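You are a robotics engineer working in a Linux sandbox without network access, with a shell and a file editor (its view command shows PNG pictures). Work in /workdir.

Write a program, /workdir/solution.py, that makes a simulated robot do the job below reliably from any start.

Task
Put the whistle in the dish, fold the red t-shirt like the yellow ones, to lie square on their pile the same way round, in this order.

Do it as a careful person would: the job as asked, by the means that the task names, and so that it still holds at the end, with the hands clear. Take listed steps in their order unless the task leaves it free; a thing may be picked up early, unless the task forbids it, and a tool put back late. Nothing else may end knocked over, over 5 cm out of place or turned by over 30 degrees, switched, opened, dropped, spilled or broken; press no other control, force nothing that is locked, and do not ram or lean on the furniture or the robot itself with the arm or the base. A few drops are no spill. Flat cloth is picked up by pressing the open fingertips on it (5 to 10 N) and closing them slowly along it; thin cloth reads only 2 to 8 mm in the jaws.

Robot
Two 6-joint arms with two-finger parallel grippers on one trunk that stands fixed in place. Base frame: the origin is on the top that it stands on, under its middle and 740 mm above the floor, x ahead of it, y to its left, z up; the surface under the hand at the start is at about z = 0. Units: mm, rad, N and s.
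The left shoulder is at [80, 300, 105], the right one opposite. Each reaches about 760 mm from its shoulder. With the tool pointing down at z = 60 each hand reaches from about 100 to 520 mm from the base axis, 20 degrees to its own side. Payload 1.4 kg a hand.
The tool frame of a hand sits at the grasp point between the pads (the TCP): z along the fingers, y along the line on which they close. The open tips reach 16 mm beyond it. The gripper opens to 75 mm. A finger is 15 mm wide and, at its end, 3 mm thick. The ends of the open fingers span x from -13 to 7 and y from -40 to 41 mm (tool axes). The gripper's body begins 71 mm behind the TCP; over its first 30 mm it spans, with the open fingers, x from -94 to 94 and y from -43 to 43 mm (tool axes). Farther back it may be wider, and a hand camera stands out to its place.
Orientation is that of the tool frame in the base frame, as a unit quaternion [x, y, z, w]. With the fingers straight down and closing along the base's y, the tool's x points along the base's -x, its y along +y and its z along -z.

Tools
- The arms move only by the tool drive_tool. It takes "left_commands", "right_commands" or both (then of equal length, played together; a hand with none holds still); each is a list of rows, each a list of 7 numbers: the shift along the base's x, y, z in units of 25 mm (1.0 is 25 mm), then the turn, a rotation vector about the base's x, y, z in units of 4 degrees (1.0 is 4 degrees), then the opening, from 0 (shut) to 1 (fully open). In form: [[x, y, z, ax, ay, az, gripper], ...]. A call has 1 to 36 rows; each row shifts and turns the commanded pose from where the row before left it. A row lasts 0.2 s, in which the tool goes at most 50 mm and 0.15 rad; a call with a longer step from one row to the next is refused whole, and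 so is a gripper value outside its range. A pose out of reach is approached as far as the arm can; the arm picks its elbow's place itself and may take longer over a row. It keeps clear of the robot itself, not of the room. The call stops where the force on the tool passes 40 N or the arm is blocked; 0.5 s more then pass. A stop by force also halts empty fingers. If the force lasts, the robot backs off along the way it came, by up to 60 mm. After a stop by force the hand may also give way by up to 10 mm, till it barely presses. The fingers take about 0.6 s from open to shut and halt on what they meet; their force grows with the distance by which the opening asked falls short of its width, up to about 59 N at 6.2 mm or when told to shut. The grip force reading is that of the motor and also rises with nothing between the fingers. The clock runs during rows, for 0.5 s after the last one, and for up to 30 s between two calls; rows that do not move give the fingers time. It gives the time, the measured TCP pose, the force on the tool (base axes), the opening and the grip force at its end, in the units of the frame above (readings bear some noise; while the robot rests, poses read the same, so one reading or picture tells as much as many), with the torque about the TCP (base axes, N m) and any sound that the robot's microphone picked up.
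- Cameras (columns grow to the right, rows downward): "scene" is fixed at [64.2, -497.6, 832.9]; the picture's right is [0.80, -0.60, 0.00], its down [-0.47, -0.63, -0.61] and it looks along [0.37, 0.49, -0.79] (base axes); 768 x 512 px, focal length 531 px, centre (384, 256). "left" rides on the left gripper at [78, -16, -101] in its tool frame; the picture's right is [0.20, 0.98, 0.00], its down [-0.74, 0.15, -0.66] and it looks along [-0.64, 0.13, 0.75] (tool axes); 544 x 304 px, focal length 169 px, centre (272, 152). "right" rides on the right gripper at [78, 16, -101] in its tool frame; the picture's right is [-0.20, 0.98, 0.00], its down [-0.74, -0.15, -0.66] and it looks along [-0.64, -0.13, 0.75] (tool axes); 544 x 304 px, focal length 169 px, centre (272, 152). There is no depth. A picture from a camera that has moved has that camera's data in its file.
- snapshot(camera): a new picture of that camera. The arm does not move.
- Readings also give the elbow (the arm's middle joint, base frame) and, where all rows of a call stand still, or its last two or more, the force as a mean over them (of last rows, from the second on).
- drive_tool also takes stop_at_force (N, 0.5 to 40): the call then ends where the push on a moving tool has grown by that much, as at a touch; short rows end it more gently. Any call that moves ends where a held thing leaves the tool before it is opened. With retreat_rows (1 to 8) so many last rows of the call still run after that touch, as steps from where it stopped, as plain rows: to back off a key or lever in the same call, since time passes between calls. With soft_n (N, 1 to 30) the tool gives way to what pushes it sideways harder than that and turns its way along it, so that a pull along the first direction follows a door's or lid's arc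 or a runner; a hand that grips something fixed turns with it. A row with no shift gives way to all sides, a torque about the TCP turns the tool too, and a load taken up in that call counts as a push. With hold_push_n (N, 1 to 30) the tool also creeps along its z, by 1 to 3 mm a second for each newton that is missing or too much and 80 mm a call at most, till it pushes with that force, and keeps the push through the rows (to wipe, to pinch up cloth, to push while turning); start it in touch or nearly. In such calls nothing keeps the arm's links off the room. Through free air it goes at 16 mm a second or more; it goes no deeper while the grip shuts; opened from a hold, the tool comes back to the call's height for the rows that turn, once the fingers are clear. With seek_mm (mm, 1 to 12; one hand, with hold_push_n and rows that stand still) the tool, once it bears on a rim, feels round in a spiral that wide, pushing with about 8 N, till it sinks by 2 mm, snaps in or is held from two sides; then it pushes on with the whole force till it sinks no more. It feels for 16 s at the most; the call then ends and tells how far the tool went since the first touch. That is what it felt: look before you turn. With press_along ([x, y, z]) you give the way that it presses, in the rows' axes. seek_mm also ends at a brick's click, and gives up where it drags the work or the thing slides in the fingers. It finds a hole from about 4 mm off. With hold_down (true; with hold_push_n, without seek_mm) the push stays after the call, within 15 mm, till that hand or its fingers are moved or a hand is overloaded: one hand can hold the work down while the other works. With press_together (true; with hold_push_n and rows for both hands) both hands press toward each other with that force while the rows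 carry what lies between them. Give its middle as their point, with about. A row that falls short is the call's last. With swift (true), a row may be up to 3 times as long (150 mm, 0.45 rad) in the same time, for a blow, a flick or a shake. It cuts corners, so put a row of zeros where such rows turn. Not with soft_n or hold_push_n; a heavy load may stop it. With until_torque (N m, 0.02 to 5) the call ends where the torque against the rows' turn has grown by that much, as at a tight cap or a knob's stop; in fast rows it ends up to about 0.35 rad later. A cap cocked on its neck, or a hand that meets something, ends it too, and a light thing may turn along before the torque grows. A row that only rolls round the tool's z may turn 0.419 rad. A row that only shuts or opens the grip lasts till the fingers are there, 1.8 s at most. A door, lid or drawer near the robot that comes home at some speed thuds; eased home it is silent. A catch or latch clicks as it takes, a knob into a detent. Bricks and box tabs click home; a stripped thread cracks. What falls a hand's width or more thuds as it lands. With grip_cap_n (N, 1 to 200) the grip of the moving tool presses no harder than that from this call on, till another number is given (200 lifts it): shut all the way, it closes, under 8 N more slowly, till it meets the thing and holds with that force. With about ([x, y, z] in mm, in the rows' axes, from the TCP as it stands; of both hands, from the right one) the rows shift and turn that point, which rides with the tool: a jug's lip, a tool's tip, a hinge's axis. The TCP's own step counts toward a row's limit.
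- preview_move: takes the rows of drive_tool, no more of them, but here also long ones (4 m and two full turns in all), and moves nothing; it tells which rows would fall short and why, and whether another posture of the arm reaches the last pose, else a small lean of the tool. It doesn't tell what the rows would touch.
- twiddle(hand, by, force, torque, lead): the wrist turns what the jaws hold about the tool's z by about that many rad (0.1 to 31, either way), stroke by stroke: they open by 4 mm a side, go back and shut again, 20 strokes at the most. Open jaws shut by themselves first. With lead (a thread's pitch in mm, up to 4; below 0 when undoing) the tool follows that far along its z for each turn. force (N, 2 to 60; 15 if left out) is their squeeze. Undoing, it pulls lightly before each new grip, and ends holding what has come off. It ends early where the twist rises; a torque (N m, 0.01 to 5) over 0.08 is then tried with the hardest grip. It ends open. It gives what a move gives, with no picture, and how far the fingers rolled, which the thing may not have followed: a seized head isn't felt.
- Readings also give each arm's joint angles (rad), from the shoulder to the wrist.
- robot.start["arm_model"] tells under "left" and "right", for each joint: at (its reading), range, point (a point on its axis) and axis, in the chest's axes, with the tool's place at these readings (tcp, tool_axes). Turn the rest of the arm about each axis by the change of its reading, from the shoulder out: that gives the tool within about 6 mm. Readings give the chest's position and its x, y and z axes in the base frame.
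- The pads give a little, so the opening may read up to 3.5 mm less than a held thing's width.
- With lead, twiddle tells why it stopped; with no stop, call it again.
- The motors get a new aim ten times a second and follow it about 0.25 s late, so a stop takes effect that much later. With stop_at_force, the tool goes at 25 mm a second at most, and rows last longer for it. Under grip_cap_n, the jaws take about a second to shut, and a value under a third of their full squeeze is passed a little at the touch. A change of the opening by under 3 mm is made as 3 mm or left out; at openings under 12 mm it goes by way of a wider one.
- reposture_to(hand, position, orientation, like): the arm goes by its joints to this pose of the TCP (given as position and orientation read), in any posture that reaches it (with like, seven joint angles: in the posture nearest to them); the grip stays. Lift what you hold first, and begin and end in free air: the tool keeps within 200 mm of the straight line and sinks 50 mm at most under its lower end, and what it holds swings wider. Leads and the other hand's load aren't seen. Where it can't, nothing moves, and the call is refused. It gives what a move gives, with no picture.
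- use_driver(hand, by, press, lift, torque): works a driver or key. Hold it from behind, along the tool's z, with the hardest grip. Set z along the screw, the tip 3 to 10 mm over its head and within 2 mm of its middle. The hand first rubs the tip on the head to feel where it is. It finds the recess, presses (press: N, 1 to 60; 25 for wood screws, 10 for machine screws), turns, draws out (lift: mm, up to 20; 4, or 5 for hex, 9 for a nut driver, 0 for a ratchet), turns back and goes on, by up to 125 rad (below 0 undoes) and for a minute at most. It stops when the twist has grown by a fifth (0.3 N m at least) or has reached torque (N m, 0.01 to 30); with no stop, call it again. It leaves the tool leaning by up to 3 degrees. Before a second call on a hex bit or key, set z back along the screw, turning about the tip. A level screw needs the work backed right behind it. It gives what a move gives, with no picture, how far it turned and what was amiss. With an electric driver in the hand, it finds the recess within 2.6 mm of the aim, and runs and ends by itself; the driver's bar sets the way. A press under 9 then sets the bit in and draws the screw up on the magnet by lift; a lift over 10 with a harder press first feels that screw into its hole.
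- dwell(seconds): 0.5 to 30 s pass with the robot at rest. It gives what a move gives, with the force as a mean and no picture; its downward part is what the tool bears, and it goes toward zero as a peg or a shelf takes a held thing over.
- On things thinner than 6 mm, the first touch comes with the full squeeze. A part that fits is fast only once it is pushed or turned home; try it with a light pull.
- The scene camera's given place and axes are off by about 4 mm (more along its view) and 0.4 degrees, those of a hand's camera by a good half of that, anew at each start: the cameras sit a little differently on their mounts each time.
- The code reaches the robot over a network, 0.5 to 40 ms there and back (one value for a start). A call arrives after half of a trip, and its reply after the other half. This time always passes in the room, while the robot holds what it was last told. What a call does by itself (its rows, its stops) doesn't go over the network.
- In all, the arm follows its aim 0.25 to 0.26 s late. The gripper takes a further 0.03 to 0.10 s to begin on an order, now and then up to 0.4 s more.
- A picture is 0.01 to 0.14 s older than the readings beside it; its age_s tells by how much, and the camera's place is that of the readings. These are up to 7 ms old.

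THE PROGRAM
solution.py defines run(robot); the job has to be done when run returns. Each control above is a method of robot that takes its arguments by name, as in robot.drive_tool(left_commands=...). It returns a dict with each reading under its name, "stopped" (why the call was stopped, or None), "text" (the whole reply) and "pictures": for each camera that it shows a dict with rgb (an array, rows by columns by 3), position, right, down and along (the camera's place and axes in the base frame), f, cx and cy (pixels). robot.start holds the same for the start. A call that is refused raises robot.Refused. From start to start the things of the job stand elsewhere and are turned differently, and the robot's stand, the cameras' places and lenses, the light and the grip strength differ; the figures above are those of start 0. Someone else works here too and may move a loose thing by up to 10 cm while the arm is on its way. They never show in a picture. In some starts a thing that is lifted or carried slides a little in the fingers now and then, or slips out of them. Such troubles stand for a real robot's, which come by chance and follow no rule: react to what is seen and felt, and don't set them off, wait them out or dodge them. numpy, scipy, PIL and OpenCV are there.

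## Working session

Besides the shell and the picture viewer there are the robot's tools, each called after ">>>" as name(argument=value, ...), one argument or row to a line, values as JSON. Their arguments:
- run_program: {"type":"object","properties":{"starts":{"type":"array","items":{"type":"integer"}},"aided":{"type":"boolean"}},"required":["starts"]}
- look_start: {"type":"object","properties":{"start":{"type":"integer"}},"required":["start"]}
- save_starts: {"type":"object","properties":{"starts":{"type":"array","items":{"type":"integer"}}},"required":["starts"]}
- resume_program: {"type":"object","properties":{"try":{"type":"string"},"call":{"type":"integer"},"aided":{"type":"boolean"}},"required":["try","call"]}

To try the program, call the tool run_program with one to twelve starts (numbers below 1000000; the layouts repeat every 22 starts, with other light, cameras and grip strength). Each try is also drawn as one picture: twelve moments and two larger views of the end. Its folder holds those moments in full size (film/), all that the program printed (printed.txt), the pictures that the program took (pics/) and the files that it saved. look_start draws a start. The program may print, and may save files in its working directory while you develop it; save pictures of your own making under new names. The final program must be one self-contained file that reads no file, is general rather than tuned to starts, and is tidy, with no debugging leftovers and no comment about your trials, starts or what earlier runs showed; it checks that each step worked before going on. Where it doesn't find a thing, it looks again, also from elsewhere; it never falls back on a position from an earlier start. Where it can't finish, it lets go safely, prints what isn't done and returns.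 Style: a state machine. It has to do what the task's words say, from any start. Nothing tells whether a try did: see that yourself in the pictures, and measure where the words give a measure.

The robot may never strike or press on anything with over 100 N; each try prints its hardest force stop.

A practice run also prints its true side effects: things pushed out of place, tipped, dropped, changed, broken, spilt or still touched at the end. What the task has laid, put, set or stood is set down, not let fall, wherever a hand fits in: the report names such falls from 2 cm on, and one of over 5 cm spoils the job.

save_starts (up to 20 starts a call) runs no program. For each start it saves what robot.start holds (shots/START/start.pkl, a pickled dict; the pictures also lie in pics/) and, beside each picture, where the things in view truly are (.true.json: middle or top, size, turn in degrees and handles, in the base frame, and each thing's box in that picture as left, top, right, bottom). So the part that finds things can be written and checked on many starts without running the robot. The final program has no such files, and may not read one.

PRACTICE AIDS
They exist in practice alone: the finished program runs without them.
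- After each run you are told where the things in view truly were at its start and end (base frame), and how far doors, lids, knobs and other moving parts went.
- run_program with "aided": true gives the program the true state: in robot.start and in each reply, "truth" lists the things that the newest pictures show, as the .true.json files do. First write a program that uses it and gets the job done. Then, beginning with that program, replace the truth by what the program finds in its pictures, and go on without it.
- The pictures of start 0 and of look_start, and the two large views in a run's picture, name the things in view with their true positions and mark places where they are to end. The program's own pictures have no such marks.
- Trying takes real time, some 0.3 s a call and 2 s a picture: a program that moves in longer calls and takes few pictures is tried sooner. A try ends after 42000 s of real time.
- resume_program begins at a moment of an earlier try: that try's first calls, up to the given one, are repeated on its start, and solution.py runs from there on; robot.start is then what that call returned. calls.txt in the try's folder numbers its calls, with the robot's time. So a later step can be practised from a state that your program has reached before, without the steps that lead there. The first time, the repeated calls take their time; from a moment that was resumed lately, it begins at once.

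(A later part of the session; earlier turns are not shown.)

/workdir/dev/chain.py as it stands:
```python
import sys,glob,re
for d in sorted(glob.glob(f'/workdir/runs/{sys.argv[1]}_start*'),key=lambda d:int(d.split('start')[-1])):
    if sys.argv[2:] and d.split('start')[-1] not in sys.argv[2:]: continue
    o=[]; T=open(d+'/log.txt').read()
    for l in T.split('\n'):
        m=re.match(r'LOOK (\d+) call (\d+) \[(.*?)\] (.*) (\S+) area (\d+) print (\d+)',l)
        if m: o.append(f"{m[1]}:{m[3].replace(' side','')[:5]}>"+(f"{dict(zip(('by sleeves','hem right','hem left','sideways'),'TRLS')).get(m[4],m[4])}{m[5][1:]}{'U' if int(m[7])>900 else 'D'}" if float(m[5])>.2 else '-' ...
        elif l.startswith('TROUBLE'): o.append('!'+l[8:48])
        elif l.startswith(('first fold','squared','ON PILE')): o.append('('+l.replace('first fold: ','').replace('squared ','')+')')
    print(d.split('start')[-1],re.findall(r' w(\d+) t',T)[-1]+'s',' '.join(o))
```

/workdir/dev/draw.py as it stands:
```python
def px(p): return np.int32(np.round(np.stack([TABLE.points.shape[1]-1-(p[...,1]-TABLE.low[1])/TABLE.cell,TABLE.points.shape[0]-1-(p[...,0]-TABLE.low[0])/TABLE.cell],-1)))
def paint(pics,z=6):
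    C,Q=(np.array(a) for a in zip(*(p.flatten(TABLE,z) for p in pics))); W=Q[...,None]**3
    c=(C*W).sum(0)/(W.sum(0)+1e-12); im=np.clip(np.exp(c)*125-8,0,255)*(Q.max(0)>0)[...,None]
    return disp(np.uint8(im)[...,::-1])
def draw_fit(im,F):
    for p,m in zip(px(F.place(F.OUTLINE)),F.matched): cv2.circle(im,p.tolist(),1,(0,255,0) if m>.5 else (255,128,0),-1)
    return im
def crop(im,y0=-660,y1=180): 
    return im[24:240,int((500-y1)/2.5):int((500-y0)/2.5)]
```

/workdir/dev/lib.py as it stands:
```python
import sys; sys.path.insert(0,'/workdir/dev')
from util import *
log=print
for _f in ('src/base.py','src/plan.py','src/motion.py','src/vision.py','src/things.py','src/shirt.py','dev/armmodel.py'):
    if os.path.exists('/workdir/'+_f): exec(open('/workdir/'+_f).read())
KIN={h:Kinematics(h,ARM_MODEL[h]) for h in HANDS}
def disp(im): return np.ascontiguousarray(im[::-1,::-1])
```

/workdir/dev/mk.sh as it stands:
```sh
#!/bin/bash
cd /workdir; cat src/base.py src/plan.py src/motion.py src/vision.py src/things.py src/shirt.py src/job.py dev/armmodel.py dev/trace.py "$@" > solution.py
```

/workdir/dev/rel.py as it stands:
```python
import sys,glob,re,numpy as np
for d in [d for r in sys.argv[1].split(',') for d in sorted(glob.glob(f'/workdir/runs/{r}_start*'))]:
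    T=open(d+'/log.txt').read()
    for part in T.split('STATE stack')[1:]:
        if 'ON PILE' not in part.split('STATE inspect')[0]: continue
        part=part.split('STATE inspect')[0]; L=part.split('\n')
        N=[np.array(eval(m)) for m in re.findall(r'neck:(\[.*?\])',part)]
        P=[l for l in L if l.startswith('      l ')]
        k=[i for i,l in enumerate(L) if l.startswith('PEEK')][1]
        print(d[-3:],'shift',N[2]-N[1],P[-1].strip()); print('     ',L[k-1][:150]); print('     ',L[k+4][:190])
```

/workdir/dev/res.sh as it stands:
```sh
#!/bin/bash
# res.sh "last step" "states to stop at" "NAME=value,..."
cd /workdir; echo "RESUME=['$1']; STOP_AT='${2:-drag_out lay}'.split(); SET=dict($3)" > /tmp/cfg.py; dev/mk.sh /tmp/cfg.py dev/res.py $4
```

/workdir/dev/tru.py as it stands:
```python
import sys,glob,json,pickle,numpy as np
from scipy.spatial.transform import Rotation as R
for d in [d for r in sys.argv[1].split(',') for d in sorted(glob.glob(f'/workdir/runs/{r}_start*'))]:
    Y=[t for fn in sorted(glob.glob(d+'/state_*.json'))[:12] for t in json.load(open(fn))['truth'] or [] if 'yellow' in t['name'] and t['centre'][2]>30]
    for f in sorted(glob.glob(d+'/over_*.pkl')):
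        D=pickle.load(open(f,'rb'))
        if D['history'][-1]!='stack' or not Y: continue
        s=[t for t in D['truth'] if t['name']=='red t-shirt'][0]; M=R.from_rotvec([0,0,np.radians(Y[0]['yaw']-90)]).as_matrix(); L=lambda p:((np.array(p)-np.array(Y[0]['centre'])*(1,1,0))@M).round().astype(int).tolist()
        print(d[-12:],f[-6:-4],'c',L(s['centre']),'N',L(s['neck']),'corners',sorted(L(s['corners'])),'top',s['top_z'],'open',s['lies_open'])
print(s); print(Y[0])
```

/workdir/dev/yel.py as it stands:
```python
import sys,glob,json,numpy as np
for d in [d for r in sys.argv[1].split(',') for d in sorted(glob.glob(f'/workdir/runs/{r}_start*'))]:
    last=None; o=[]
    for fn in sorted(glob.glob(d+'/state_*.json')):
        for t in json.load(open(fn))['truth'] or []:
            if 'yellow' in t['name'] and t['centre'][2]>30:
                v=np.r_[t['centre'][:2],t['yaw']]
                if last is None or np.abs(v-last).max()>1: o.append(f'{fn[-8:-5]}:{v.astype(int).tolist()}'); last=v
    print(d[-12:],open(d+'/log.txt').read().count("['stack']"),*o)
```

```bash
cd /workdir && dev/res.sh "stack" "lay" "" && for p in 285,195 292,282 255,109; do PILE=$p STEP=12 STATES=3 PYTHONDONTWRITEBYTECODE=1 python3 dev/mock.py; tail -14 /tmp/mock/log.txt | cut -c1-170; done; dev/mk.sh; cp -r src dev/old/src_060
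```

```text
[8] snap 6 left 
[9] snap 7 right 
[10] w2 t127.3 | l [376, 356, 418] F[0, 0, -1] w22.5 g0 | r [373, -354, 404] F[0, 0, 0] w22.5 g0  
[11] snap 8 scene 
[12] snap 9 left 
[13] snap 10 right 
[14] w3 t130.0 | l [284, 107, 431] F[0, 0, -1] w22.5 g0 | r [128, -576, 376] F[0, 0, 0] w22.5 g0  
[15] snap 11 scene 
[16] snap 12 left 
[17] snap 13 right 
[18] w3 t130.9 | l [388, 201, 466] F[0, 0, -1] w22.5 g0 | r [254, -554, 369] F[0, 0, 0] w22.5 g0  
[19] snap 14 scene 
[20] snap 15 left 
[21] snap 16 right 
[8] snap 6 left 
[9] snap 7 right 
[10] w2 t127.3 | l [376, 356, 418] F[0, 0, -1] w22.5 g0 | r [373, -354, 404] F[0, 0, 0] w22.5 g0  
[11] snap 8 scene 
[12] snap 9 left 
[13] snap 10 right 
[14] w3 t130.0 | l [284, 107, 431] F[0, 0, -1] w22.5 g0 | r [128, -576, 376] F[0, 0, 0] w22.5 g0  
[15] snap 11 scene 
[16] snap 12 left 
[17] snap 13 right 
[18] w4 t130.9 | l [388, 201, 466] F[0, 0, -1] w22.5 g0 | r [254, -554, 369] F[0, 0, 0] w22.5 g0  
[19] snap 14 scene 
[20] snap 15 left 
[21] snap 16 right 
[8] snap 6 left 
[9] snap 7 right 
[10] w2 t127.3 | l [376, 356, 418] F[0, 0, -1] w22.5 g0 | r [373, -354, 404] F[0, 0, 0] w22.5 g0  
[11] snap 8 scene 
[12] snap 9 left 
[13] snap 10 right 
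[14] w3 t130.0 | l [284, 107, 431] F[0, 0, -1] w22.5 g0 | r [128, -576, 376] F[0, 0, 0] w22.5 g0  
[15] snap 11 scene 
[16] snap 12 left 
[17] snap 13 right 
[18] w4 t130.9 | l [388, 201, 466] F[0, 0, -1] w22.5 g0 | r [254, -554, 369] F[0, 0, 0] w22.5 g0  
[19] snap 14 scene 
[20] snap 15 left 
[21] snap 16 right 
Traceback (most recent call last):
  File "/workdir/dev/mock.py", line 81, in <module>
    m.MOST_STATES=int(os.environ.get("STATES",33 if not os.environ.get("STEP") else 9)); m.run(Mock(m))
                                                                                         ~~~~~^^^^^^^^^
  File "/workdir/solution.py", line 1790, in run
    job.dish=job.search(find_dish,job.free_table(),job.look(1)); job.keep_off()
                                  ~~~~~~~~~~~~~~^^
  File "/workdir/solution.py", line 1144, in free_table
    return self.table() & ~self.pile.holds(TABLE.points, 16) & (norm(TABLE.points - self.plan.kin["left"].base) < 700)
                           ^^^^^^^^^^^^^^^
AttributeError: 'NoneType' object has no attribute 'holds'
Traceback (most recent call last):
  File "/workdir/dev/mock.py", line 81, in <module>
    m.MOST_STATES=int(os.environ.get("STATES",33 if not os.environ.get("STEP") else 9)); m.run(Mock(m))
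                                                                                         ~~~~~^^^^^^^^^
  File "/workdir/solution.py", line 1790, in run
    job.dish=job.search(find_dish,job.free_table(),job.look(1)); job.keep_off()
                                  ~~~~~~~~~~~~~~^^
  File "/workdir/solution.py", line 1144, in free_table
    return self.table() & ~self.pile.holds(TABLE.points, 16) & (norm(TABLE.points - self.plan.kin["left"].base) < 700)
                           ^^^^^^^^^^^^^^^
AttributeError: 'NoneType' object has no attribute 'holds'
Traceback (most recent call last):
  File "/workdir/dev/mock.py", line 81, in <module>
    m.MOST_STATES=int(os.environ.get("STATES",33 if not os.environ.get("STEP") else 9)); m.run(Mock(m))
                                                                                         ~~~~~^^^^^^^^^
  File "/workdir/solution.py", line 1790, in run
    job.dish=job.search(find_dish,job.free_table(),job.look(1)); job.keep_off()
                                  ~~~~~~~~~~~~~~^^
  File "/workdir/solution.py", line 1144, in free_table
    return self.table() & ~self.pile.holds(TABLE.points, 16) & (norm(TABLE.points - self.plan.kin["left"].base) < 700)
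                           ^^^^^^^^^^^^^^^
AttributeError: 'NoneType' object has no attribute 'holds'
```

```bash
cd /workdir && dev/res.sh "half" "lay" "" && for p in 285,195 255,109; do PILE=$p STEP=11 STATES=7 PYTHONDONTWRITEBYTECODE=1 python3 dev/mock.py; grep -A16 "STATE drag_out" /tmp/mock/log.txt | cut -c1-170; done; dev/mk.sh
```

```text
Not done: the red t-shirt does not lie neatly folded on the pile.
STATE drag_out
[53] w7 t150.1 | l [439, 335, 389] F[0, 0, -1] w22.5 g0 | r [254, -554, 369] F[0, 0, 0] w22.5 g0  
[54] w7 t153.6 | r [206, 125, 168] F[0, 0, 0] w33.75 g0  
[55] snap 33 right 
  aim right [0,-0,0] [0,-0,-0] miss [0,0,0] 1
[56] w7 t155.7 | r [206, 128, 70] F[0, 0, 0] w33.75 g0  
[57] w7 t158.6 | r [205, 127, 69] F[0, 0, 0] w4 g15  
[58] w7 t159.7 | r [205, 127, 130] F[0, 0, 0] w4 g15  
[59] w7 t161.8 | r [324, -45, 554] F[0, 0, 0] w4 g15  
[60] w7 t164.9 | r [332, -551, 40] F[0, 0, 0] w4 g15  
[61] w7 t166.8 | r [335, -544, 124] F[0, 0, 0] w33.75 g0  
STATE inspect
[62] w7 t169.9 | l [388, 201, 466] F[0, 0, -1] w22.5 g0 | r [254, -554, 369] F[0, 0, 0] w22.5 g0  
[63] snap 34 scene 
[64] snap 35 left 
[65] snap 36 right 
LOOK 4 call 65 [drag] hem right 0.22 area 41481 print 4981 hidden 0.00 trust [1,1,1]
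Not done: the red t-shirt does not lie neatly folded on the pile.
STATE drag_out
[54] w8 t151.8 | l [439, 335, 389] F[0, 0, -1] w22.5 g0 | r [254, -554, 369] F[0, 0, 0] w22.5 g0  
[55] w8 t155.3 | r [174, 112, 169] F[0, 0, 0] w33.75 g0  
[56] snap 33 right 
  aim right [-0,0,0] [0,-0,-0] miss [0,0,0] 1
[57] w8 t157.4 | r [176, 116, 70] F[0, 0, 0] w33.75 g0  
[58] w8 t160.3 | r [175, 114, 70] F[0, 0, 0] w4 g15  
[59] w8 t161.4 | r [175, 112, 130] F[0, 0, 0] w4 g15  
[60] w8 t163.5 | r [322, -128, 555] F[0, 0, 0] w4 g15  
[61] w8 t166.6 | r [330, -635, 40] F[0, 0, 0] w4 g15  
[62] w8 t168.5 | r [328, -627, 123] F[0, 0, 0] w33.75 g0  
STATE inspect
[63] w8 t171.4 | l [388, 201, 466] F[0, 0, -1] w22.5 g0 | r [254, -554, 369] F[0, 0, 0] w22.5 g0  
[64] snap 34 scene 
[65] snap 35 left 
[66] snap 36 right 
LOOK 4 call 66 [drag] hem left 0.22 area 42244 print 5062 hidden 0.00 trust [1,1,1]
```

>>> run_program(
  starts=[254,255,256,257,258,259,260,261,262,263,267,273],
  aided=true,
)

```text
start 254: the program ran to its end; ended at 595 s after 397 calls; force stops 0; side effects: ski tee is still touched; picture: runs/060_start254/film.png
truly, at the start (base frame, mm): whistle middle [523.0, 129.0, 11.0], turned 111.0 degrees; dish top [512.0, 253.0, 4.0], turned -5.0 degrees; red t-shirt middle [373.0, -298.0, 28.0], its own corners (two of the hem, then the upper outer ends) [[383.0, -239.0, 36.0], [398.0, -294.0, 1.0], [357.0, -350.0, 1.0], [345.0, -194.0, 15.0]], the middle of its top edge [312.0, -292.0, 2.0], 20% lying open; folded yellow t-shirt middle [288.0, 210.0, 39.0], turned 96.0 degrees; folded yellow t-shirt middle [283.0, 209.0, 18.0], turned 95.0 degrees; dish middle [512.0, 253.0, 9.0], turned -5.0 degrees; laundry board middle [287.0, 212.0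, 4.0], turned 96.0 degrees
truly, at the end (base frame, mm): whistle middle [513.0, 251.0, 15.0], turned 176.0 degrees; dish top [512.0, 253.0, 4.0], turned -5.0 degrees; red t-shirt middle [219.0, -197.0, 6.0], its own corners (two of the hem, then the upper outer ends) [[117.0, 20.0, 5.0], [317.0, -182.0, 2.0], [122.0, -447.0, 6.0], [405.0, -70.0, 1.0]], the middle of its top edge [334.0, -313.0, 2.0], 66% lying open; folded yellow t-shirt middle [288.0, 210.0, 39.0], turned 96.0 degrees
truly, parts that move: bedside lamp switch slides from 0 (shut) to 2 (open) mm: -0 at the start, -0 to -0 on the way, -0 at the end
Not done: the red t-shirt does not lie neatly folded on the pile.

start 255: the program ran to its end; ended at 659 s after 445 calls; force stops 0; side effects: none; picture: runs/060_start255/film.png
truly, at the start (base frame, mm): whistle middle [522.0, 154.0, 11.0], turned 64.0 degrees; dish top [533.0, 294.0, 4.0], turned 86.0 degrees; red t-shirt middle [383.0, -329.0, 28.0], its own corners (two of the hem, then the upper outer ends) [[389.0, -269.0, 36.0], [408.0, -323.0, 1.0], [371.0, -382.0, 1.0], [349.0, -227.0, 15.0]], the middle of its top edge [322.0, -327.0, 2.0], 20% lying open; folded yellow t-shirt middle [309.0, 186.0, 39.0], turned 95.0 degrees; folded yellow t-shirt middle [303.0, 185.0, 18.0], turned 94.0 degrees; dish middle [533.0, 294.0, 9.0], turned 86.0 degrees; laundry board middle [308.0, 187.0, 4.0], turned 95.0 degrees
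truly, at the end (base frame, mm): whistle middle [527.0, 285.0, 15.0], turned 83.0 degrees; dish top [533.0, 294.0, 4.0], turned 86.0 degrees; red t-shirt middle [303.0, -77.0, 14.0], its own corners (two of the hem, then the upper outer ends) [[260.0, -174.0, 5.0], [323.0, -166.0, 7.0], [245.0, -106.0, 16.0], [361.0, -66.0, 6.0]], the middle of its top edge [300.0, -191.0, 2.0], 26% lying open; folded yellow t-shirt middle [309.0, 186.0, 39.0], turned 95.0 degrees; folded yellow t-shirt middle [304.0, 186.0, 18.0], turned 94.0 degrees
truly, parts that move: bedside lamp switch slides from 0 (shut) to 2 (open) mm: -0 at the start, -0 to -0 on the way, -0 at the end
Not done: the red t-shirt does not lie neatly folded on the pile.

start 256: the program ran to its end; ended at 499 s after 343 calls; force stops 0; side effects: none; picture: runs/060_start256/film.png
truly, at the start (base frame, mm): whistle middle [481.0, 145.0, 11.0], turned 117.0 degrees; dish top [509.0, 265.0, 4.0], turned 18.0 degrees; red t-shirt middle [352.0, -320.0, 28.0], its own corners (two of the hem, then the upper outer ends) [[348.0, -260.0, 36.0], [375.0, -310.0, 1.0], [348.0, -374.0, 1.0], [301.0, -225.0, 15.0]], the middle of its top edge [292.0, -328.0, 2.0], 20% lying open; folded yellow t-shirt middle [292.0, 208.0, 39.0], turned 87.0 degrees; dish middle [509.0, 265.0, 9.0], turned 18.0 degrees; folded yellow t-shirt middle [289.0, 214.0, 18.0], turned 86.0 degrees; laundry board middle [291.0, 210.0, 4.0], turned 86.0 degrees
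truly, at the end (base frame, mm): whistle middle [515.0, 271.0, 15.0], turned -163.0 degrees; dish top [509.0, 265.0, 4.0], turned 18.0 degrees; red t-shirt middle [298.0, 211.0, 65.0], its own corners (two of the hem, then the upper outer ends) [[197.0, 113.0, 45.0], [233.0, 294.0, 58.0], [243.0, 157.0, 56.0], [222.0, 211.0, 59.0]], the middle of its top edge [186.0, 262.0, 51.0], 29% lying open; folded yellow t-shirt middle [292.0, 208.0, 39.0], turned 87.0 degrees; folded yellow t-shirt middle [290.0, 214.0, 18.0], turned 86.0 degrees
truly, parts that move: bedside lamp switch slides from 0 (shut) to 2 (open) mm: -0 at the start, -0 to -0 on the way, -0 at the end
Not done: the red t-shirt does not lie neatly folded on the pile.

start 257: the program ran to its end; ended at 628 s after 428 calls; force stops 0; side effects: none; picture: runs/060_start257/film.png
truly, at the start (base frame, mm): whistle middle [513.0, 160.0, 11.0], turned 110.0 degrees; dish top [523.0, 291.0, 4.0], turned 91.0 degrees; red t-shirt middle [409.0, -349.0, 28.0], its own corners (two of the hem, then the upper outer ends) [[401.0, -289.0, 36.0], [432.0, -337.0, 1.0], [409.0, -404.0, 1.0], [352.0, -258.0, 15.0]], the middle of its top edge [350.0, -361.0, 2.0], 20% lying open; dish middle [523.0, 291.0, 9.0], turned 91.0 degrees; folded yellow t-shirt middle [285.0, 182.0, 39.0], turned 83.0 degrees; folded yellow t-shirt middle [283.0, 191.0, 18.0], turned 82.0 degrees; laundry board middle [284.0, 183.0, 4.0], turned 82.0 degrees
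truly, at the end (base frame, mm): red t-shirt middle [266.0, -223.0, 9.0], its own corners (two of the hem, then the upper outer ends) [[280.0, -6.0, 13.0], [301.0, -13.0, 23.0], [183.0, -322.0, 24.0], [329.0, -305.0, 11.0]], the middle of its top edge [265.0, -424.0, 2.0], 45% lying open; folded yellow t-shirt middle [285.0, 182.0, 39.0], turned 83.0 degrees; folded yellow t-shirt middle [283.0, 192.0, 18.0], turned 82.0 degrees
truly, parts that move: bedside lamp switch slides from 0 (shut) to 2 (open) mm: -0 at the start, -0 to -0 on the way, -0 at the end
Not done: the red t-shirt does not lie neatly folded on the pile.

start 258: the program ran to its end; ended at 459 s after 343 calls; force stops 0; side effects: none; picture: runs/060_start258/film.png
truly, at the start (base frame, mm): whistle middle [514.0, 116.0, 11.0], turned 83.0 degrees; dish top [521.0, 293.0, 4.0], turned 102.0 degrees; red t-shirt middle [303.0, -384.0, 28.0], its own corners (two of the hem, then the upper outer ends) [[305.0, -324.0, 36.0], [328.0, -376.0, 1.0], [295.0, -438.0, 1.0], [262.0, -285.0, 15.0]], the middle of its top edge [243.0, -386.0, 2.0], 20% lying open; folded yellow t-shirt middle [296.0, 243.0, 39.0], turned 89.0 degrees; folded yellow t-shirt middle [293.0, 247.0, 18.0], turned 88.0 degrees; laundry board middle [295.0, 244.0, 4.0], turned 88.0 degrees; dish middle [521.0, 293.0, 9.0], turned 102.0 degrees
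truly, at the end (base frame, mm): whistle middle [528.0, 293.0, 15.0], turned 101.0 degrees; dish top [521.0, 293.0, 4.0], turned 102.0 degrees; red t-shirt middle [307.0, 265.0, 67.0], its own corners (two of the hem, then the upper outer ends) [[257.0, 168.0, 57.0], [250.0, 328.0, 54.0], [256.0, 205.0, 51.0], [231.0, 289.0, 63.0]], the middle of its top edge [183.0, 314.0, 46.0], 29% lying open; folded yellow t-shirt middle [296.0, 243.0, 39.0], turned 89.0 degrees
truly, parts that move: bedside lamp switch slides from 0 (shut) to 2 (open) mm: -0 at the start, -0 to -0 on the way, -0 at the end
Not done: the red t-shirt does not lie neatly folded on the pile.

start 259: the program ran to its end; ended at 621 s after 414 calls; force stops 0; side effects: none; picture: runs/060_start259/film.png
truly, at the start (base frame, mm): whistle middle [532.0, 151.0, 11.0], turned 69.0 degrees; dish top [520.0, 258.0, 4.0], turned 89.0 degrees; red t-shirt middle [416.0, -367.0, 28.0], its own corners (two of the hem, then the upper outer ends) [[412.0, -307.0, 36.0], [439.0, -357.0, 1.0], [413.0, -421.0, 1.0], [365.0, -272.0, 15.0]], the middle of its top edge [356.0, -375.0, 2.0], 20% lying open; folded yellow t-shirt middle [299.0, 209.0, 39.0], turned 82.0 degrees; dish middle [520.0, 258.0, 9.0], turned 89.0 degrees; laundry board middle [298.0, 211.0, 4.0], turned 82.0 degrees
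truly, at the end (base frame, mm): whistle middle [522.0, 258.0, 15.0], turned 89.0 degrees; dish top [520.0, 258.0, 4.0], turned 89.0 degrees; red t-shirt middle [375.0, -327.0, 11.0], its own corners (two of the hem, then the upper outer ends) [[425.0, -108.0, 2.0], [277.0, -253.0, 2.0], [299.0, -574.0, 15.0], [381.0, -138.0, 9.0]], the middle of its top edge [443.0, -389.0, 5.0], 44% lying open; folded yellow t-shirt middle [299.0, 210.0, 39.0], turned 82.0 degrees
truly, parts that move: bedside lamp switch slides from 0 (shut) to 2 (open) mm: -0 at the start, -0 to -0 on the way, -0 at the end
Not done: the red t-shirt does not lie neatly folded on the pile.

start 260: the program ran to its end; ended at 473 s after 326 calls; force stops 0; side effects: none; picture: runs/060_start260/film.png
truly, at the start (base frame, mm): whistle middle [518.0, 153.0, 11.0], turned 118.0 degrees; dish top [495.0, 270.0, 4.0], turned -95.0 degrees; red t-shirt middle [360.0, -314.0, 28.0], its own corners (two of the hem, then the upper outer ends) [[355.0, -254.0, 36.0], [383.0, -303.0, 1.0], [358.0, -369.0, 1.0], [307.0, -220.0, 15.0]], the middle of its top edge [300.0, -323.0, 2.0], 20% lying open; folded yellow t-shirt middle [302.0, 257.0, 39.0], turned 91.0 degrees; folded yellow t-shirt middle [299.0, 261.0, 18.0], turned 90.0 degrees; dish middle [495.0, 270.0, 9.0], turned -95.0 degrees; laundry board middle [301.0, 259.0, 4.0], turned 90.0 degrees
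truly, at the end (base frame, mm): whistle middle [497.0, 268.0, 15.0], turned 92.0 degrees; dish top [495.0, 270.0, 4.0], turned -95.0 degrees; red t-shirt middle [309.0, 265.0, 65.0], its own corners (two of the hem, then the upper outer ends) [[228.0, 172.0, 51.0], [260.0, 341.0, 51.0], [231.0, 230.0, 51.0], [257.0, 308.0, 74.0]], the middle of its top edge [187.0, 288.0, 50.0], 28% lying open; folded yellow t-shirt middle [302.0, 257.0, 39.0], turned 91.0 degrees
truly, parts that move: bedside lamp switch slides from 0 (shut) to 2 (open) mm: -0 at the start, -0 to -0 on the way, -0 at the end
Not done: the red t-shirt does not lie neatly folded on the pile.

start 261: the program ran to its end; ended at 629 s after 428 calls; force stops 0; side effects: none; picture: runs/060_start261/film.png
truly, at the start (base frame, mm): whistle middle [505.0, 189.0, 11.0], turned 104.0 degrees; dish top [514.0, 327.0, 4.0], turned 88.0 degrees; red t-shirt middle [407.0, -368.0, 28.0], its own corners (two of the hem, then the upper outer ends) [[434.0, -314.0, 36.0], [432.0, -371.0, 1.0], [376.0, -413.0, 1.0], [412.0, -260.0, 15.0]], the middle of its top edge [351.0, -344.0, 2.0], 20% lying open; folded yellow t-shirt middle [301.0, 232.0, 39.0], turned 87.0 degrees; folded yellow t-shirt middle [298.0, 238.0, 18.0], turned 86.0 degrees; laundry board middle [300.0, 233.0, 4.0], turned 87.0 degrees; dish middle [514.0, 327.0, 9.0], turned 88.0 degrees
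truly, at the end (base frame, mm): whistle middle [519.0, 323.0, 15.0], turned 88.0 degrees; dish top [514.0, 327.0, 4.0], turned 88.0 degrees; red t-shirt middle [322.0, -187.0, 6.0], its own corners (two of the hem, then the upper outer ends) [[293.0, 43.0, 11.0], [453.0, 24.0, 3.0], [524.0, -318.0, 4.0], [332.0, -260.0, 8.0]], the middle of its top edge [273.0, -384.0, 2.0], 72% lying open; folded yellow t-shirt middle [301.0, 232.0, 39.0], turned 87.0 degrees
truly, parts that move: bedside lamp switch slides from 0 (shut) to 2 (open) mm: -0 at the start, -0 to -0 on the way, -0 at the end
Not done: the red t-shirt does not lie neatly folded on the pile.

start 262: the program ran to its end; ended at 648 s after 444 calls; force stops 0; side effects: none; picture: runs/060_start262/film.png
truly, at the start (base frame, mm): whistle middle [525.0, 163.0, 11.0], turned 112.0 degrees; dish top [531.0, 320.0, 4.0], turned 90.0 degrees; red t-shirt middle [366.0, -228.0, 28.0], its own corners (two of the hem, then the upper outer ends) [[368.0, -168.0, 36.0], [391.0, -220.0, 1.0], [358.0, -282.0, 1.0], [324.0, -129.0, 15.0]], the middle of its top edge [306.0, -230.0, 2.0], 20% lying open; folded yellow t-shirt middle [309.0, 268.0, 39.0], turned 88.0 degrees; folded yellow t-shirt middle [306.0, 273.0, 18.0], turned 88.0 degrees; laundry board middle [308.0, 269.0, 4.0], turned 88.0 degrees; dish middle [531.0, 320.0, 9.0], turned 90.0 degrees
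truly, at the end (base frame, mm): whistle middle [536.0, 320.0, 15.0], turned 94.0 degrees; dish top [531.0, 320.0, 4.0], turned 90.0 degrees; red t-shirt middle [330.0, 288.0, 63.0], its own corners (two of the hem, then the upper outer ends) [[231.0, 219.0, 51.0], [250.0, 358.0, 56.0], [318.0, 210.0, 63.0], [284.0, 346.0, 76.0]], the middle of its top edge [206.0, 317.0, 51.0], 28% lying open; folded yellow t-shirt middle [310.0, 268.0, 39.0], turned 89.0 degrees
truly, parts that move: bedside lamp switch slides from 0 (shut) to 2 (open) mm: -0 at the start, -0 to -0 on the way, -0 at the end
Not done: the red t-shirt does not lie neatly folded on the pile.

start 263: the program ran to its end; ended at 623 s after 424 calls; force stops 0; side effects: none; picture: runs/060_start263/film.png
truly, at the start (base frame, mm): whistle middle [483.0, 165.0, 11.0], turned 97.0 degrees; dish top [510.0, 302.0, 4.0], turned 168.0 degrees; red t-shirt middle [359.0, -272.0, 28.0], its own corners (two of the hem, then the upper outer ends) [[376.0, -214.0, 36.0], [385.0, -271.0, 1.0], [338.0, -322.0, 1.0], [343.0, -165.0, 15.0]], the middle of its top edge [300.0, -259.0, 2.0], 20% lying open; folded yellow t-shirt middle [292.0, 282.0, 39.0], turned 92.0 degrees; folded yellow t-shirt middle [286.0, 284.0, 18.0], turned 91.0 degrees; laundry board middle [291.0, 284.0, 4.0], turned 92.0 degrees; dish middle [510.0, 302.0, 9.0], turned 168.0 degrees
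truly, at the end (base frame, mm): whistle middle [517.0, 303.0, 15.0], turned -13.0 degrees; dish top [510.0, 302.0, 4.0], turned 168.0 degrees; red t-shirt middle [295.0, -85.0, 14.0], its own corners (two of the hem, then the upper outer ends) [[274.0, -184.0, 3.0], [318.0, -197.0, 11.0], [226.0, -115.0, 12.0], [342.0, -59.0, 7.0]], the middle of its top edge [300.0, -197.0, 2.0], 25% lying open; folded yellow t-shirt middle [292.0, 283.0, 39.0], turned 92.0 degrees
truly, parts that move: bedside lamp switch slides from 0 (shut) to 2 (open) mm: -0 at the start, -0 to -0 on the way, -0 at the end
Not done: the red t-shirt does not lie neatly folded on the pile.

start 267: the program ran to its end; ended at 658 s after 498 calls; force stops 0; side effects: none; picture: runs/060_start267/film.png
truly, at the start (base frame, mm): whistle middle [435.0, 11.0, 11.0], turned 66.0 degrees; dish top [466.0, 142.0, 4.0], turned 92.0 degrees; red t-shirt middle [318.0, -468.0, 28.0], its own corners (two of the hem, then the upper outer ends) [[312.0, -408.0, 36.0], [341.0, -457.0, 1.0], [317.0, -523.0, 1.0], [263.0, -375.0, 15.0]], the middle of its top edge [258.0, -478.0, 2.0], 20% lying open; dish middle [466.0, 142.0, 9.0], turned 92.0 degrees; folded yellow t-shirt middle [262.0, 121.0, 39.0], turned 92.0 degrees; folded yellow t-shirt middle [256.0, 123.0, 18.0], turned 91.0 degrees; laundry board middle [261.0, 123.0, 4.0], turned 92.0 degrees
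truly, at the end (base frame, mm): whistle middle [469.0, 145.0, 15.0], turned 91.0 degrees; dish top [466.0, 141.0, 4.0], turned 92.0 degrees; red t-shirt middle [230.0, -259.0, 9.0], its own corners (two of the hem, then the upper outer ends) [[127.0, -25.0, 2.0], [268.0, -92.0, 2.0], [327.0, -362.0, 1.0], [277.0, -325.0, 15.0]], the middle of its top edge [189.0, -445.0, 2.0], 64% lying open
Not done: the red t-shirt does not lie neatly folded on the pile.

start 273: the program ran to its end; ended at 682 s after 472 calls; force stops 0; side effects: none; picture: runs/060_start273/film.png
truly, at the start (base frame, mm): whistle middle [445.0, 59.0, 11.0], turned 94.0 degrees; dish top [462.0, 223.0, 4.0], turned 87.0 degrees; red t-shirt middle [304.0, -411.0, 28.0], its own corners (two of the hem, then the upper outer ends) [[321.0, -353.0, 36.0], [330.0, -409.0, 1.0], [283.0, -461.0, 1.0], [288.0, -304.0, 15.0]], the middle of its top edge [245.0, -398.0, 2.0], 20% lying open; dish middle [462.0, 223.0, 9.0], turned 87.0 degrees; folded yellow t-shirt middle [255.0, 109.0, 39.0], turned 84.0 degrees; folded yellow t-shirt middle [253.0, 117.0, 18.0], turned 83.0 degrees; laundry board middle [254.0, 111.0, 4.0], turned 83.0 degrees
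truly, at the end (base frame, mm): whistle middle [469.0, 237.0, 15.0], turned 80.0 degrees; dish top [462.0, 223.0, 4.0], turned 87.0 degrees; red t-shirt middle [260.0, -301.0, 7.0], its own corners (two of the hem, then the upper outer ends) [[245.0, -79.0, 10.0], [344.0, -100.0, 2.0], [433.0, -394.0, 2.0], [298.0, -376.0, 9.0]], the middle of its top edge [231.0, -497.0, 6.0], 64% lying open
Not done: the red t-shirt does not lie neatly folded on the pile.
```

```bash
cd /workdir; python3 dev/chain.py 060 2>&1 | cut -c1-220 | head -300
```

```text
254 6943s !the whistle is not in the jaws @ 1:>- 2:drag>L.21U 3:ends>L.48D 4:side>S.38U 5:drag>L.26D 6:ends>T.69D 7:diago>L.82D 8:side>S.81U 9:first>S.82D (<323,-167 90d 415x252> [17.68,52] 0.91) (collar 69 hem 225 10188
255 7132s 1:>- 2:drag>L.23U !a hand is empty @grasp>take>check_hold 3:drag>L.22U 4:drag>- 5:ends>R.89U 6:sleev>T.83D 7:diago>L.77U 8:side>S.87D 9:side>S.79U 10:first>S.82D (<321,-195 90d 411x278> [22,39] 0.90) (collar 96
256 5674s 1:>- 2:drag>- 3:ends>L.26D 4:sleev>R.53D 5:drag>- 6:ends>- 7:drag>- 8:drag>- 9:ends>L.30D 10:drag>- 11:ends>R.88D 12:sleev>T.79D 13:diago>L.67D 14:side>S.83D 15:side>S.84U 16:first>S.79D (<326,-186 89d 414x262>
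257 6827s !the whistle is not in the jaws @ 1:>- 2:drag>- 3:drag>- 4:ends>L.51D 5:side>L.60U 6:side>S.76D 7:diago>L.55D 8:side>S.53D 9:side>S.82U 10:first>S.80D (<310,-228 89d 423x265> [15.82,49] 0.93) (collar 85 hem 247
258 5105s 1:>- 2:drag>R.21D 3:ends>R.42D 4:drag>- !stopped in row 4 (left hand): the held t 5:drag>- 6:drag>- 7:ends>R.38D 8:drag>- 9:ends>R.54D 10:sleev>T.75D 11:diago>L.76D 12:side>S.89U 13:first>S.86D (<333,-167 91d 4
259 6824s !the whistle is not in the jaws @ 1:>- 2:drag>- 3:drag>- 4:ends>- 5:drag>- 6:ends>R.86D 7:sleev>T.79D 8:diago>L.85D 9:side>S.85D 10:side>S.82U 11:first>S.82D (<320,-191 91d 412x256> [17.96,55] 0.92) (collar 82 
260 5183s !the whistle is not in the jaws @ 1:>- 2:drag>- 3:drag>- 4:ends>- 5:drag>- 6:drag>- 7:ends>- 8:drag>- 9:ends>R.84U 10:sleev>T.74D 11:diago>L.81D 12:side>S.82D 13:side>S.80U 14:first>S.80D (<334,-170 89d 412x263
261 6926s 1:>- 2:drag>R.31D 3:ends>T.85D 4:diago>L.75D 5:side>S.89U 6:first>S.85D (<329,-170 92d 410x279> [22,57] 0.91) (collar 97 hem 235 111131) 7:secon>- (<276,-162 84d 428x148> [10.25,33] 0.95) (<276,-162 84d 428x148
262 7189s 1:>- 2:drag>- 3:drag>- 4:ends>R.88U 5:sleev>T.83D 6:diago>L.69D 7:side>S.82D 8:side>S.88U 9:first>S.85D (<326,-167 90d 416x259> [22,54] 0.92) (collar 80 hem 240 106319) 10:secon>- (<273,-164 89d 418x152> [11.53
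263 6829s 1:>- 2:drag>- 3:drag>- 4:ends>R.90U 5:sleev>T.85D 6:diago>L.80D 7:side>S.86D 8:side>S.87U 9:first>S.85D (<332,-170 88d 414x250> [16.73,47] 0.93) (collar 75 hem 235 103075) 10:secon>- (<282,-164 84d 421x159> [10
267 6804s 1:>- 2:drag>- 3:drag>- 4:ends>- 5:drag>- 6:drag>- 7:ends>T.79D 8:diago>L.76D 9:side>S.83U 10:first>S.77D (<283,-252 93d 406x255> [22,53] 0.92) (collar 68 hem 233 103356) 11:secon>- (<232,-251 84d 422x172> [11.3
273 6932s 1:>- 2:drag>- 3:drag>- 4:drag>- 5:ends>L.79D 6:side>S.88U 7:first>- (<312,-434 79d 183x292> [14.63,14.33] 0.80) 8:drag>- 9:drag>- 10:ends>L.51U 11:side>S.70D 12:side>S.72D 13:diago>L.74D 14:side>S.82U 15:first>
```

```bash
cd /workdir; python3 dev/over.py 060; python3 dev/tru.py 060; python3 dev/rel.py 060; python3 dev/yel.py 060; grep -h -c TROUBLE runs/060*/log.txt
```

```text
060/254.02 edges [-3.  9. 11.  0.] size [235. 197.] box [221. 179.] out [ 3. 11. 13.  5.] yaw -4 fill 0.83 print [40. -9.] outline 0.86 squareness 0.76 cr 0.034
060/255.02 edges [-0. 10.  0. 23.] size [244. 209.] box [231. 189.] out [ 3. 10.  2. 17.] yaw -3 fill 0.79 print [34. 15.] outline 1.15 creases 1.02 cr 0.076
060/256.02 edges [-4.  5.  9. 24.] size [228. 219.] box [216. 202.] out [ 4.  8.  4. 13.] yaw -2 fill 0.81 print [41. 17.] collar 1.67 size 1.29 cr 0.075
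060/257.02 edges [-8. 15.  7. 24.] size [234. 220.] box [221. 199.] out [ 2. 10.  8. 13.] yaw -1 fill 0.80 print [35.  8.] creases 1.40 size 1.32 cr 0.105
060/258.03 edges [ 4. 18. 27.  2.] size [256. 215.] box [232. 183.] out [15.  9.  6. 26.] yaw -10 fill 0.75 print [30. 30.] creases 1.80 outline 1.73 cr 0.135
060/259.02 edges [-7.  7. 19. -5.] size [234. 200.] box [221. 187.] out [ 3. 10.  9.  4.] yaw -6 fill 0.85 print [43. -6.] creases 0.99 edges 0.78 cr 0.075
060/260.02 edges [-4.  6. 16. 11.] size [235. 213.] box [226. 180.] out [ 6.  4. 10. 23.] yaw -3 fill 0.79 print [42.  1.] outline 1.55 size 1.05 cr 0.036
060/261.02 edges [ 1. 16. 15.  7.] size [238. 210.] box [225. 178.] out [ 6.  7.  4. 27.] yaw -6 fill 0.77 print [37. 21.] collar 1.88 outline 1.81 cr 0.076
060/262.02 edges [-2.  1.  5. -8.] size [228. 185.] box [218. 159.] out [ 6.  4.  5. 21.] yaw 0 fill 0.81 print [42. -4.] outline 1.43 size 1.22 cr 0.033
060/263.02 edges [-4. 11. 26. -9.] size [232. 206.] box [225. 180.] out [ 2.  6.  8. 18.] yaw -3 fill 0.83 print [39. -4.] outline 1.18 edges 1.08 cr 0.024
060/267.02 edges [-3.  5. -1. 28.] size [233. 215.] box [213. 196.] out [ 7. 13.  4. 15.] yaw 2 fill 0.80 print [45.  4.] collar 1.35 edges 1.19 cr 0.055
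060_start254 02 c [12, 0, 67] N [-106, 12, 51] corners [[-105, -78, 48], [-84, 104, 64], [99, 83, 71], [102, -82, 63]] top 95.0 open 0.27
060_start255 02 c [11, 1, 65] N [-115, 32, 48] corners [[-126, 77, 47], [-61, -119, 39], [95, 74, 81], [107, -84, 61]] top 92.0 open 0.28
060_start256 02 c [6, 3, 65] N [-109, 48, 51] corners [[-114, 95, 55], [-90, -100, 45], [87, -81, 63], [103, 81, 83]] top 95.0 open 0.29
060_start257 02 c [8, 3, 65] N [-115, 33, 50] corners [[-105, 91, 53], [-75, -115, 25], [92, -76, 74], [107, 86, 70]] top 92.0 open 0.28
060_start258 03 c [11, 22, 67] N [-114, 69, 46] corners [[-108, -36, 65], [-100, 112, 15], [100, 100, 78], [101, -59, 54]] top 92.0 open 0.29
060_start259 02 c [4, 2, 63] N [-113, 12, 50] corners [[-123, 68, 49], [-108, -76, 49], [101, -78, 66], [101, 75, 71]] top 87.0 open 0.28
060_start260 02 c [7, 8, 65] N [-114, 33, 50] corners [[-109, 95, 54], [-99, -72, 66], [104, 76, 70], [110, -73, 71]] top 94.0 open 0.28
060_start261 02 c [3, 20, 66] N [-118, 62, 41] corners [[-120, 111, 43], [-73, -96, 68], [99, -41, 69], [113, 87, 63]] top 90.0 open 0.27
060_start262 02 c [17, 19, 67] N [-106, 30, 51] corners [[-119, 78, 53], [-87, -57, 58], [108, -41, 73], [110, 93, 77]] top 96.0 open 0.24
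060_start263 02 c [10, 19, 66] N [-119, 39, 49] corners [[-115, -48, 57], [-107, 99, 48], [103, -65, 73], [112, 81, 70]] top 92.0 open 0.28
060_start267 02 c [15, -6, 65] N [-98, 25, 51] corners [[-97, 76, 59], [-80, -113, 23], [92, -85, 68], [113, 76, 70]] top 89.0 open 0.28
{'name': 'red t-shirt', 'centre': [277.0, 116.0, 65.0], 'corners': [[186.0, 5.0, 23.0], [357.0, 39.0, 68.0], [372.0, 201.0, 70.0], [162.0, 194.0, 59.0]], 'top_z': 89.0, 'own_corners': [[186.0, 5.0, 23.0], [196.0, 163.0, 56.0], [245.0, 88.0, 57.0], [274.0, 163.0, 78.0]], 'lies_open': 0.28, 'neck': [163.0, 143.0, 51.0]}
{'name': 'folded yellow t-shirt', 'centre': [255.0, 109.0, 39.0], 'size': [189.0, 229.0, 21.0], 'yaw': 84.0, 'tilt': 0, 'foot_top_z': [29.0, 50.0]}
254 shift [-1 -1  0] l [358,286,73] z[-0.10,-0.40,-0.90] y[-1,0.30,-0] r [379,169,73] z[-0.10,0.70,-0.70] y[-1,0.10,0.20]
      [243] w3945 t350.3 | l [361, 289, 89] F[3, -2, 1] w6.9 g16 | r [378, 163, 86] F[-5, -2, 1] w5.3 g54 
      [247] w4114 t357.3 | l [400, 302, 148] F[-1, -1, -1] w32.0 g0 | r [435, 148, 134] F[0, 0, 0] w31.3 g0 
255 shift [-1  0 -1] l [384,262,73] z[0.10,-0.30,-1] y[-1,0.20,-0.20] r [404,137,73] z[-0.10,0.70,-0.70] y[-1,0.10,0.20]
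      [249] w4029 t351.4 | l [385, 265, 93] F[0, -2, 1] w5.9 g33 | r [404, 128, 87] F[-4, -1, 2] w5.9 g41 
      [253] w4115 t354.6 | l [423, 277, 148] F[2, 1, 1] w31.0 g0 | r [458, 118, 141] F[1, 0, 0] w31.7 g0 
256 shift [-3 -4  0] l [365,274,73] z[-0.10,-0.30,-1] y[-0.90,0.40,-0] r [376,158,73] z[-0.20,0.70,-0.70] y[-0.90,0.20,0.40]
      [333] w5516 t485.0 | l [368, 278, 87] F[2, -1, 2] w7.0 g40 | r [379, 151, 78] F[4, 5, 3] w2.2 g60 
      [337] w5660 t492.1 | l [399, 282, 150] F[0, 0, -1] w32.0 g0 | r [421, 140, 160] F[0, 1, 1] w31.2 g0 
257 shift [-1  0  0] l [369,236,73] z[-0.20,-0.20,-1] y[-0.80,0.50,0] r [362,123,73] z[-0.10,0.80,-0.60] y[-0.90,0.20,0.40]
      [275] w4362 t387.0 | l [374, 237, 86] F[3, 0, 1] w6.3 g36 | r [363, 110, 83] F[-2, -1, 0] w6.3 g31 
      [279] w4422 t389.5 | l [411, 235, 146] F[1, -1, -1] w31.3 g0 | r [410, 99, 151] F[-2, -2, -2] w31.3 g0 
258 shift [-1 -3 -1] l [371,320,73] z[-0.10,-0.30,-0.90] y[-0.90,0.40,-0.10] r [385,191,73] z[0.10,0.70,-0.70] y[-1,0.30,0.10]
      [333] w5024 t450.2 | l [374, 323, 85] F[3, 0, 2] w5.5 g60 | r [383, 184, 84] F[-1, 0, 2] w3.5 g59 
      [337] w5094 t453.1 | l [408, 328, 144] F[1, 0, 0] w31.5 g0 | r [432, 173, 138] F[2, 3, 0] w31.5 g0 
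259 shift [ 0 -2  0] l [381,261,73] z[-0.10,-0.20,-1] y[-1,0.30,-0] r [370,128,73] z[-0.30,0.70,-0.60] y[-0.80,0.20,0.60]
      [284] w4638 t405.7 | l [382, 264, 89] F[-1, -1, 0] w6.4 g35 | r [373, 117, 87] F[-2, 0, 1] w7.0 g32 
      [288] w4702 t408.3 | l [423, 261, 147] F[2, 0, 0] w31.4 g0 | r [416, 106, 157] F[0, 0, 0] w31.1 g0 
260 shift [  5 -14   3] l [378,329,73] z[-0.10,-0.30,-0.90] y[-0.90,0.40,-0.10] r [389,195,73] z[0.10,0.70,-0.70] y[-0.90,0.40,0.20]
      [316] w5095 t463.0 | l [382, 333, 88] F[2, -2, 1] w5.5 g34 | r [388, 188, 87] F[2, 4, 1] w4.1 g55 
      [320] w5175 t466.1 | l [419, 339, 144] F[0, 0, 0] w31.4 g0 | r [437, 175, 143] F[-2, -2, -2] w31.9 g0 
261 shift [ 0  0 -2] l [385,305,73] z[-0.10,-0.30,-0.90] y[-0.90,0.40,-0.10] r [379,174,73] z[-0.10,0.70,-0.70] y[-0.90,0.20,0.40]
      [291] w4781 t418.1 | l [388, 308, 90] F[1, -1, 0] w5.1 g36 | r [382, 164, 78] F[-1, 0, 1] w2.4 g57 
      [295] w4834 t420.5 | l [428, 313, 144] F[3, 0, 0] w31.1 g0 | r [425, 157, 137] F[-2, -1, -2] w31.3 g0 
262 shift [-1  0  0] l [384,341,73] z[0,-0.40,-0.90] y[-0.90,0.40,-0.20] r [398,219,73] z[0.20,0.70,-0.70] y[-1,0.30,0]
      [228] w3749 t328.5 | l [386, 345, 89] F[1, -3, 0] w7.4 g37 | r [394, 216, 86] F[0, 5, 3] w4.8 g35 
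      [232] w3821 t330.9 | l [424, 355, 146] F[0, -1, -2] w31.4 g0 | r [448, 191, 128] F[-1, 0, -1] w31.8 g0 
263 shift [-1  0 -1] l [362,352,73] z[0,-0.20,-1] y[-0.90,0.30,-0.10] r [373,223,73] z[-0.30,0.80,-0.50] y[-0.90,-0,0.40]
      [233] w3629 t324.7 | l [365, 353, 86] F[2, -2, 3] w5.0 g51 | r [377, 212, 83] F[2, 3, 1] w6.4 g35 
      [237] w3831 t331.7 | l [398, 360, 141] F[0, 0, 0] w32.1 g0 | r [426, 202, 150] F[0, -1, -2] w31.5 g0 
267 shift [0 0 0] l [342,185,73] z[0,-0.20,-1] y[-1,0.20,-0] r [355,57,73] z[-0.30,0.80,-0.60] y[-0.80,0.10,0.50]
      [259] w3988 t351.2 | l [344, 187, 88] F[0, -1, 1] w5.3 g52 | r [360, 45, 83] F[-1, 0, 0] w4.1 g52 
      [263] w4052 t353.7 | l [380, 190, 146] F[0, 0, 0] w31.3 g0 | r [409, 42, 150] F[-2, 0, 0] w31.1 g0 
060_start254 0 001:[288, 210, 96]
060_start255 0 001:[309, 186, 95]
060_start256 0 001:[292, 208, 87]
060_start257 0 001:[285, 182, 83]
060_start258 0 001:[296, 243, 89]
060_start259 0 001:[299, 209, 82]
060_start260 0 001:[302, 257, 91]
060_start261 0 001:[301, 232, 87]
060_start262 0 001:[309, 268, 88]
060_start263 0 001:[292, 282, 92]
060_start267 0 001:[262, 121, 92]
060_start273 0 001:[255, 109, 84]
1
2
0
2
2
3
1
0
0
0
0
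0
```

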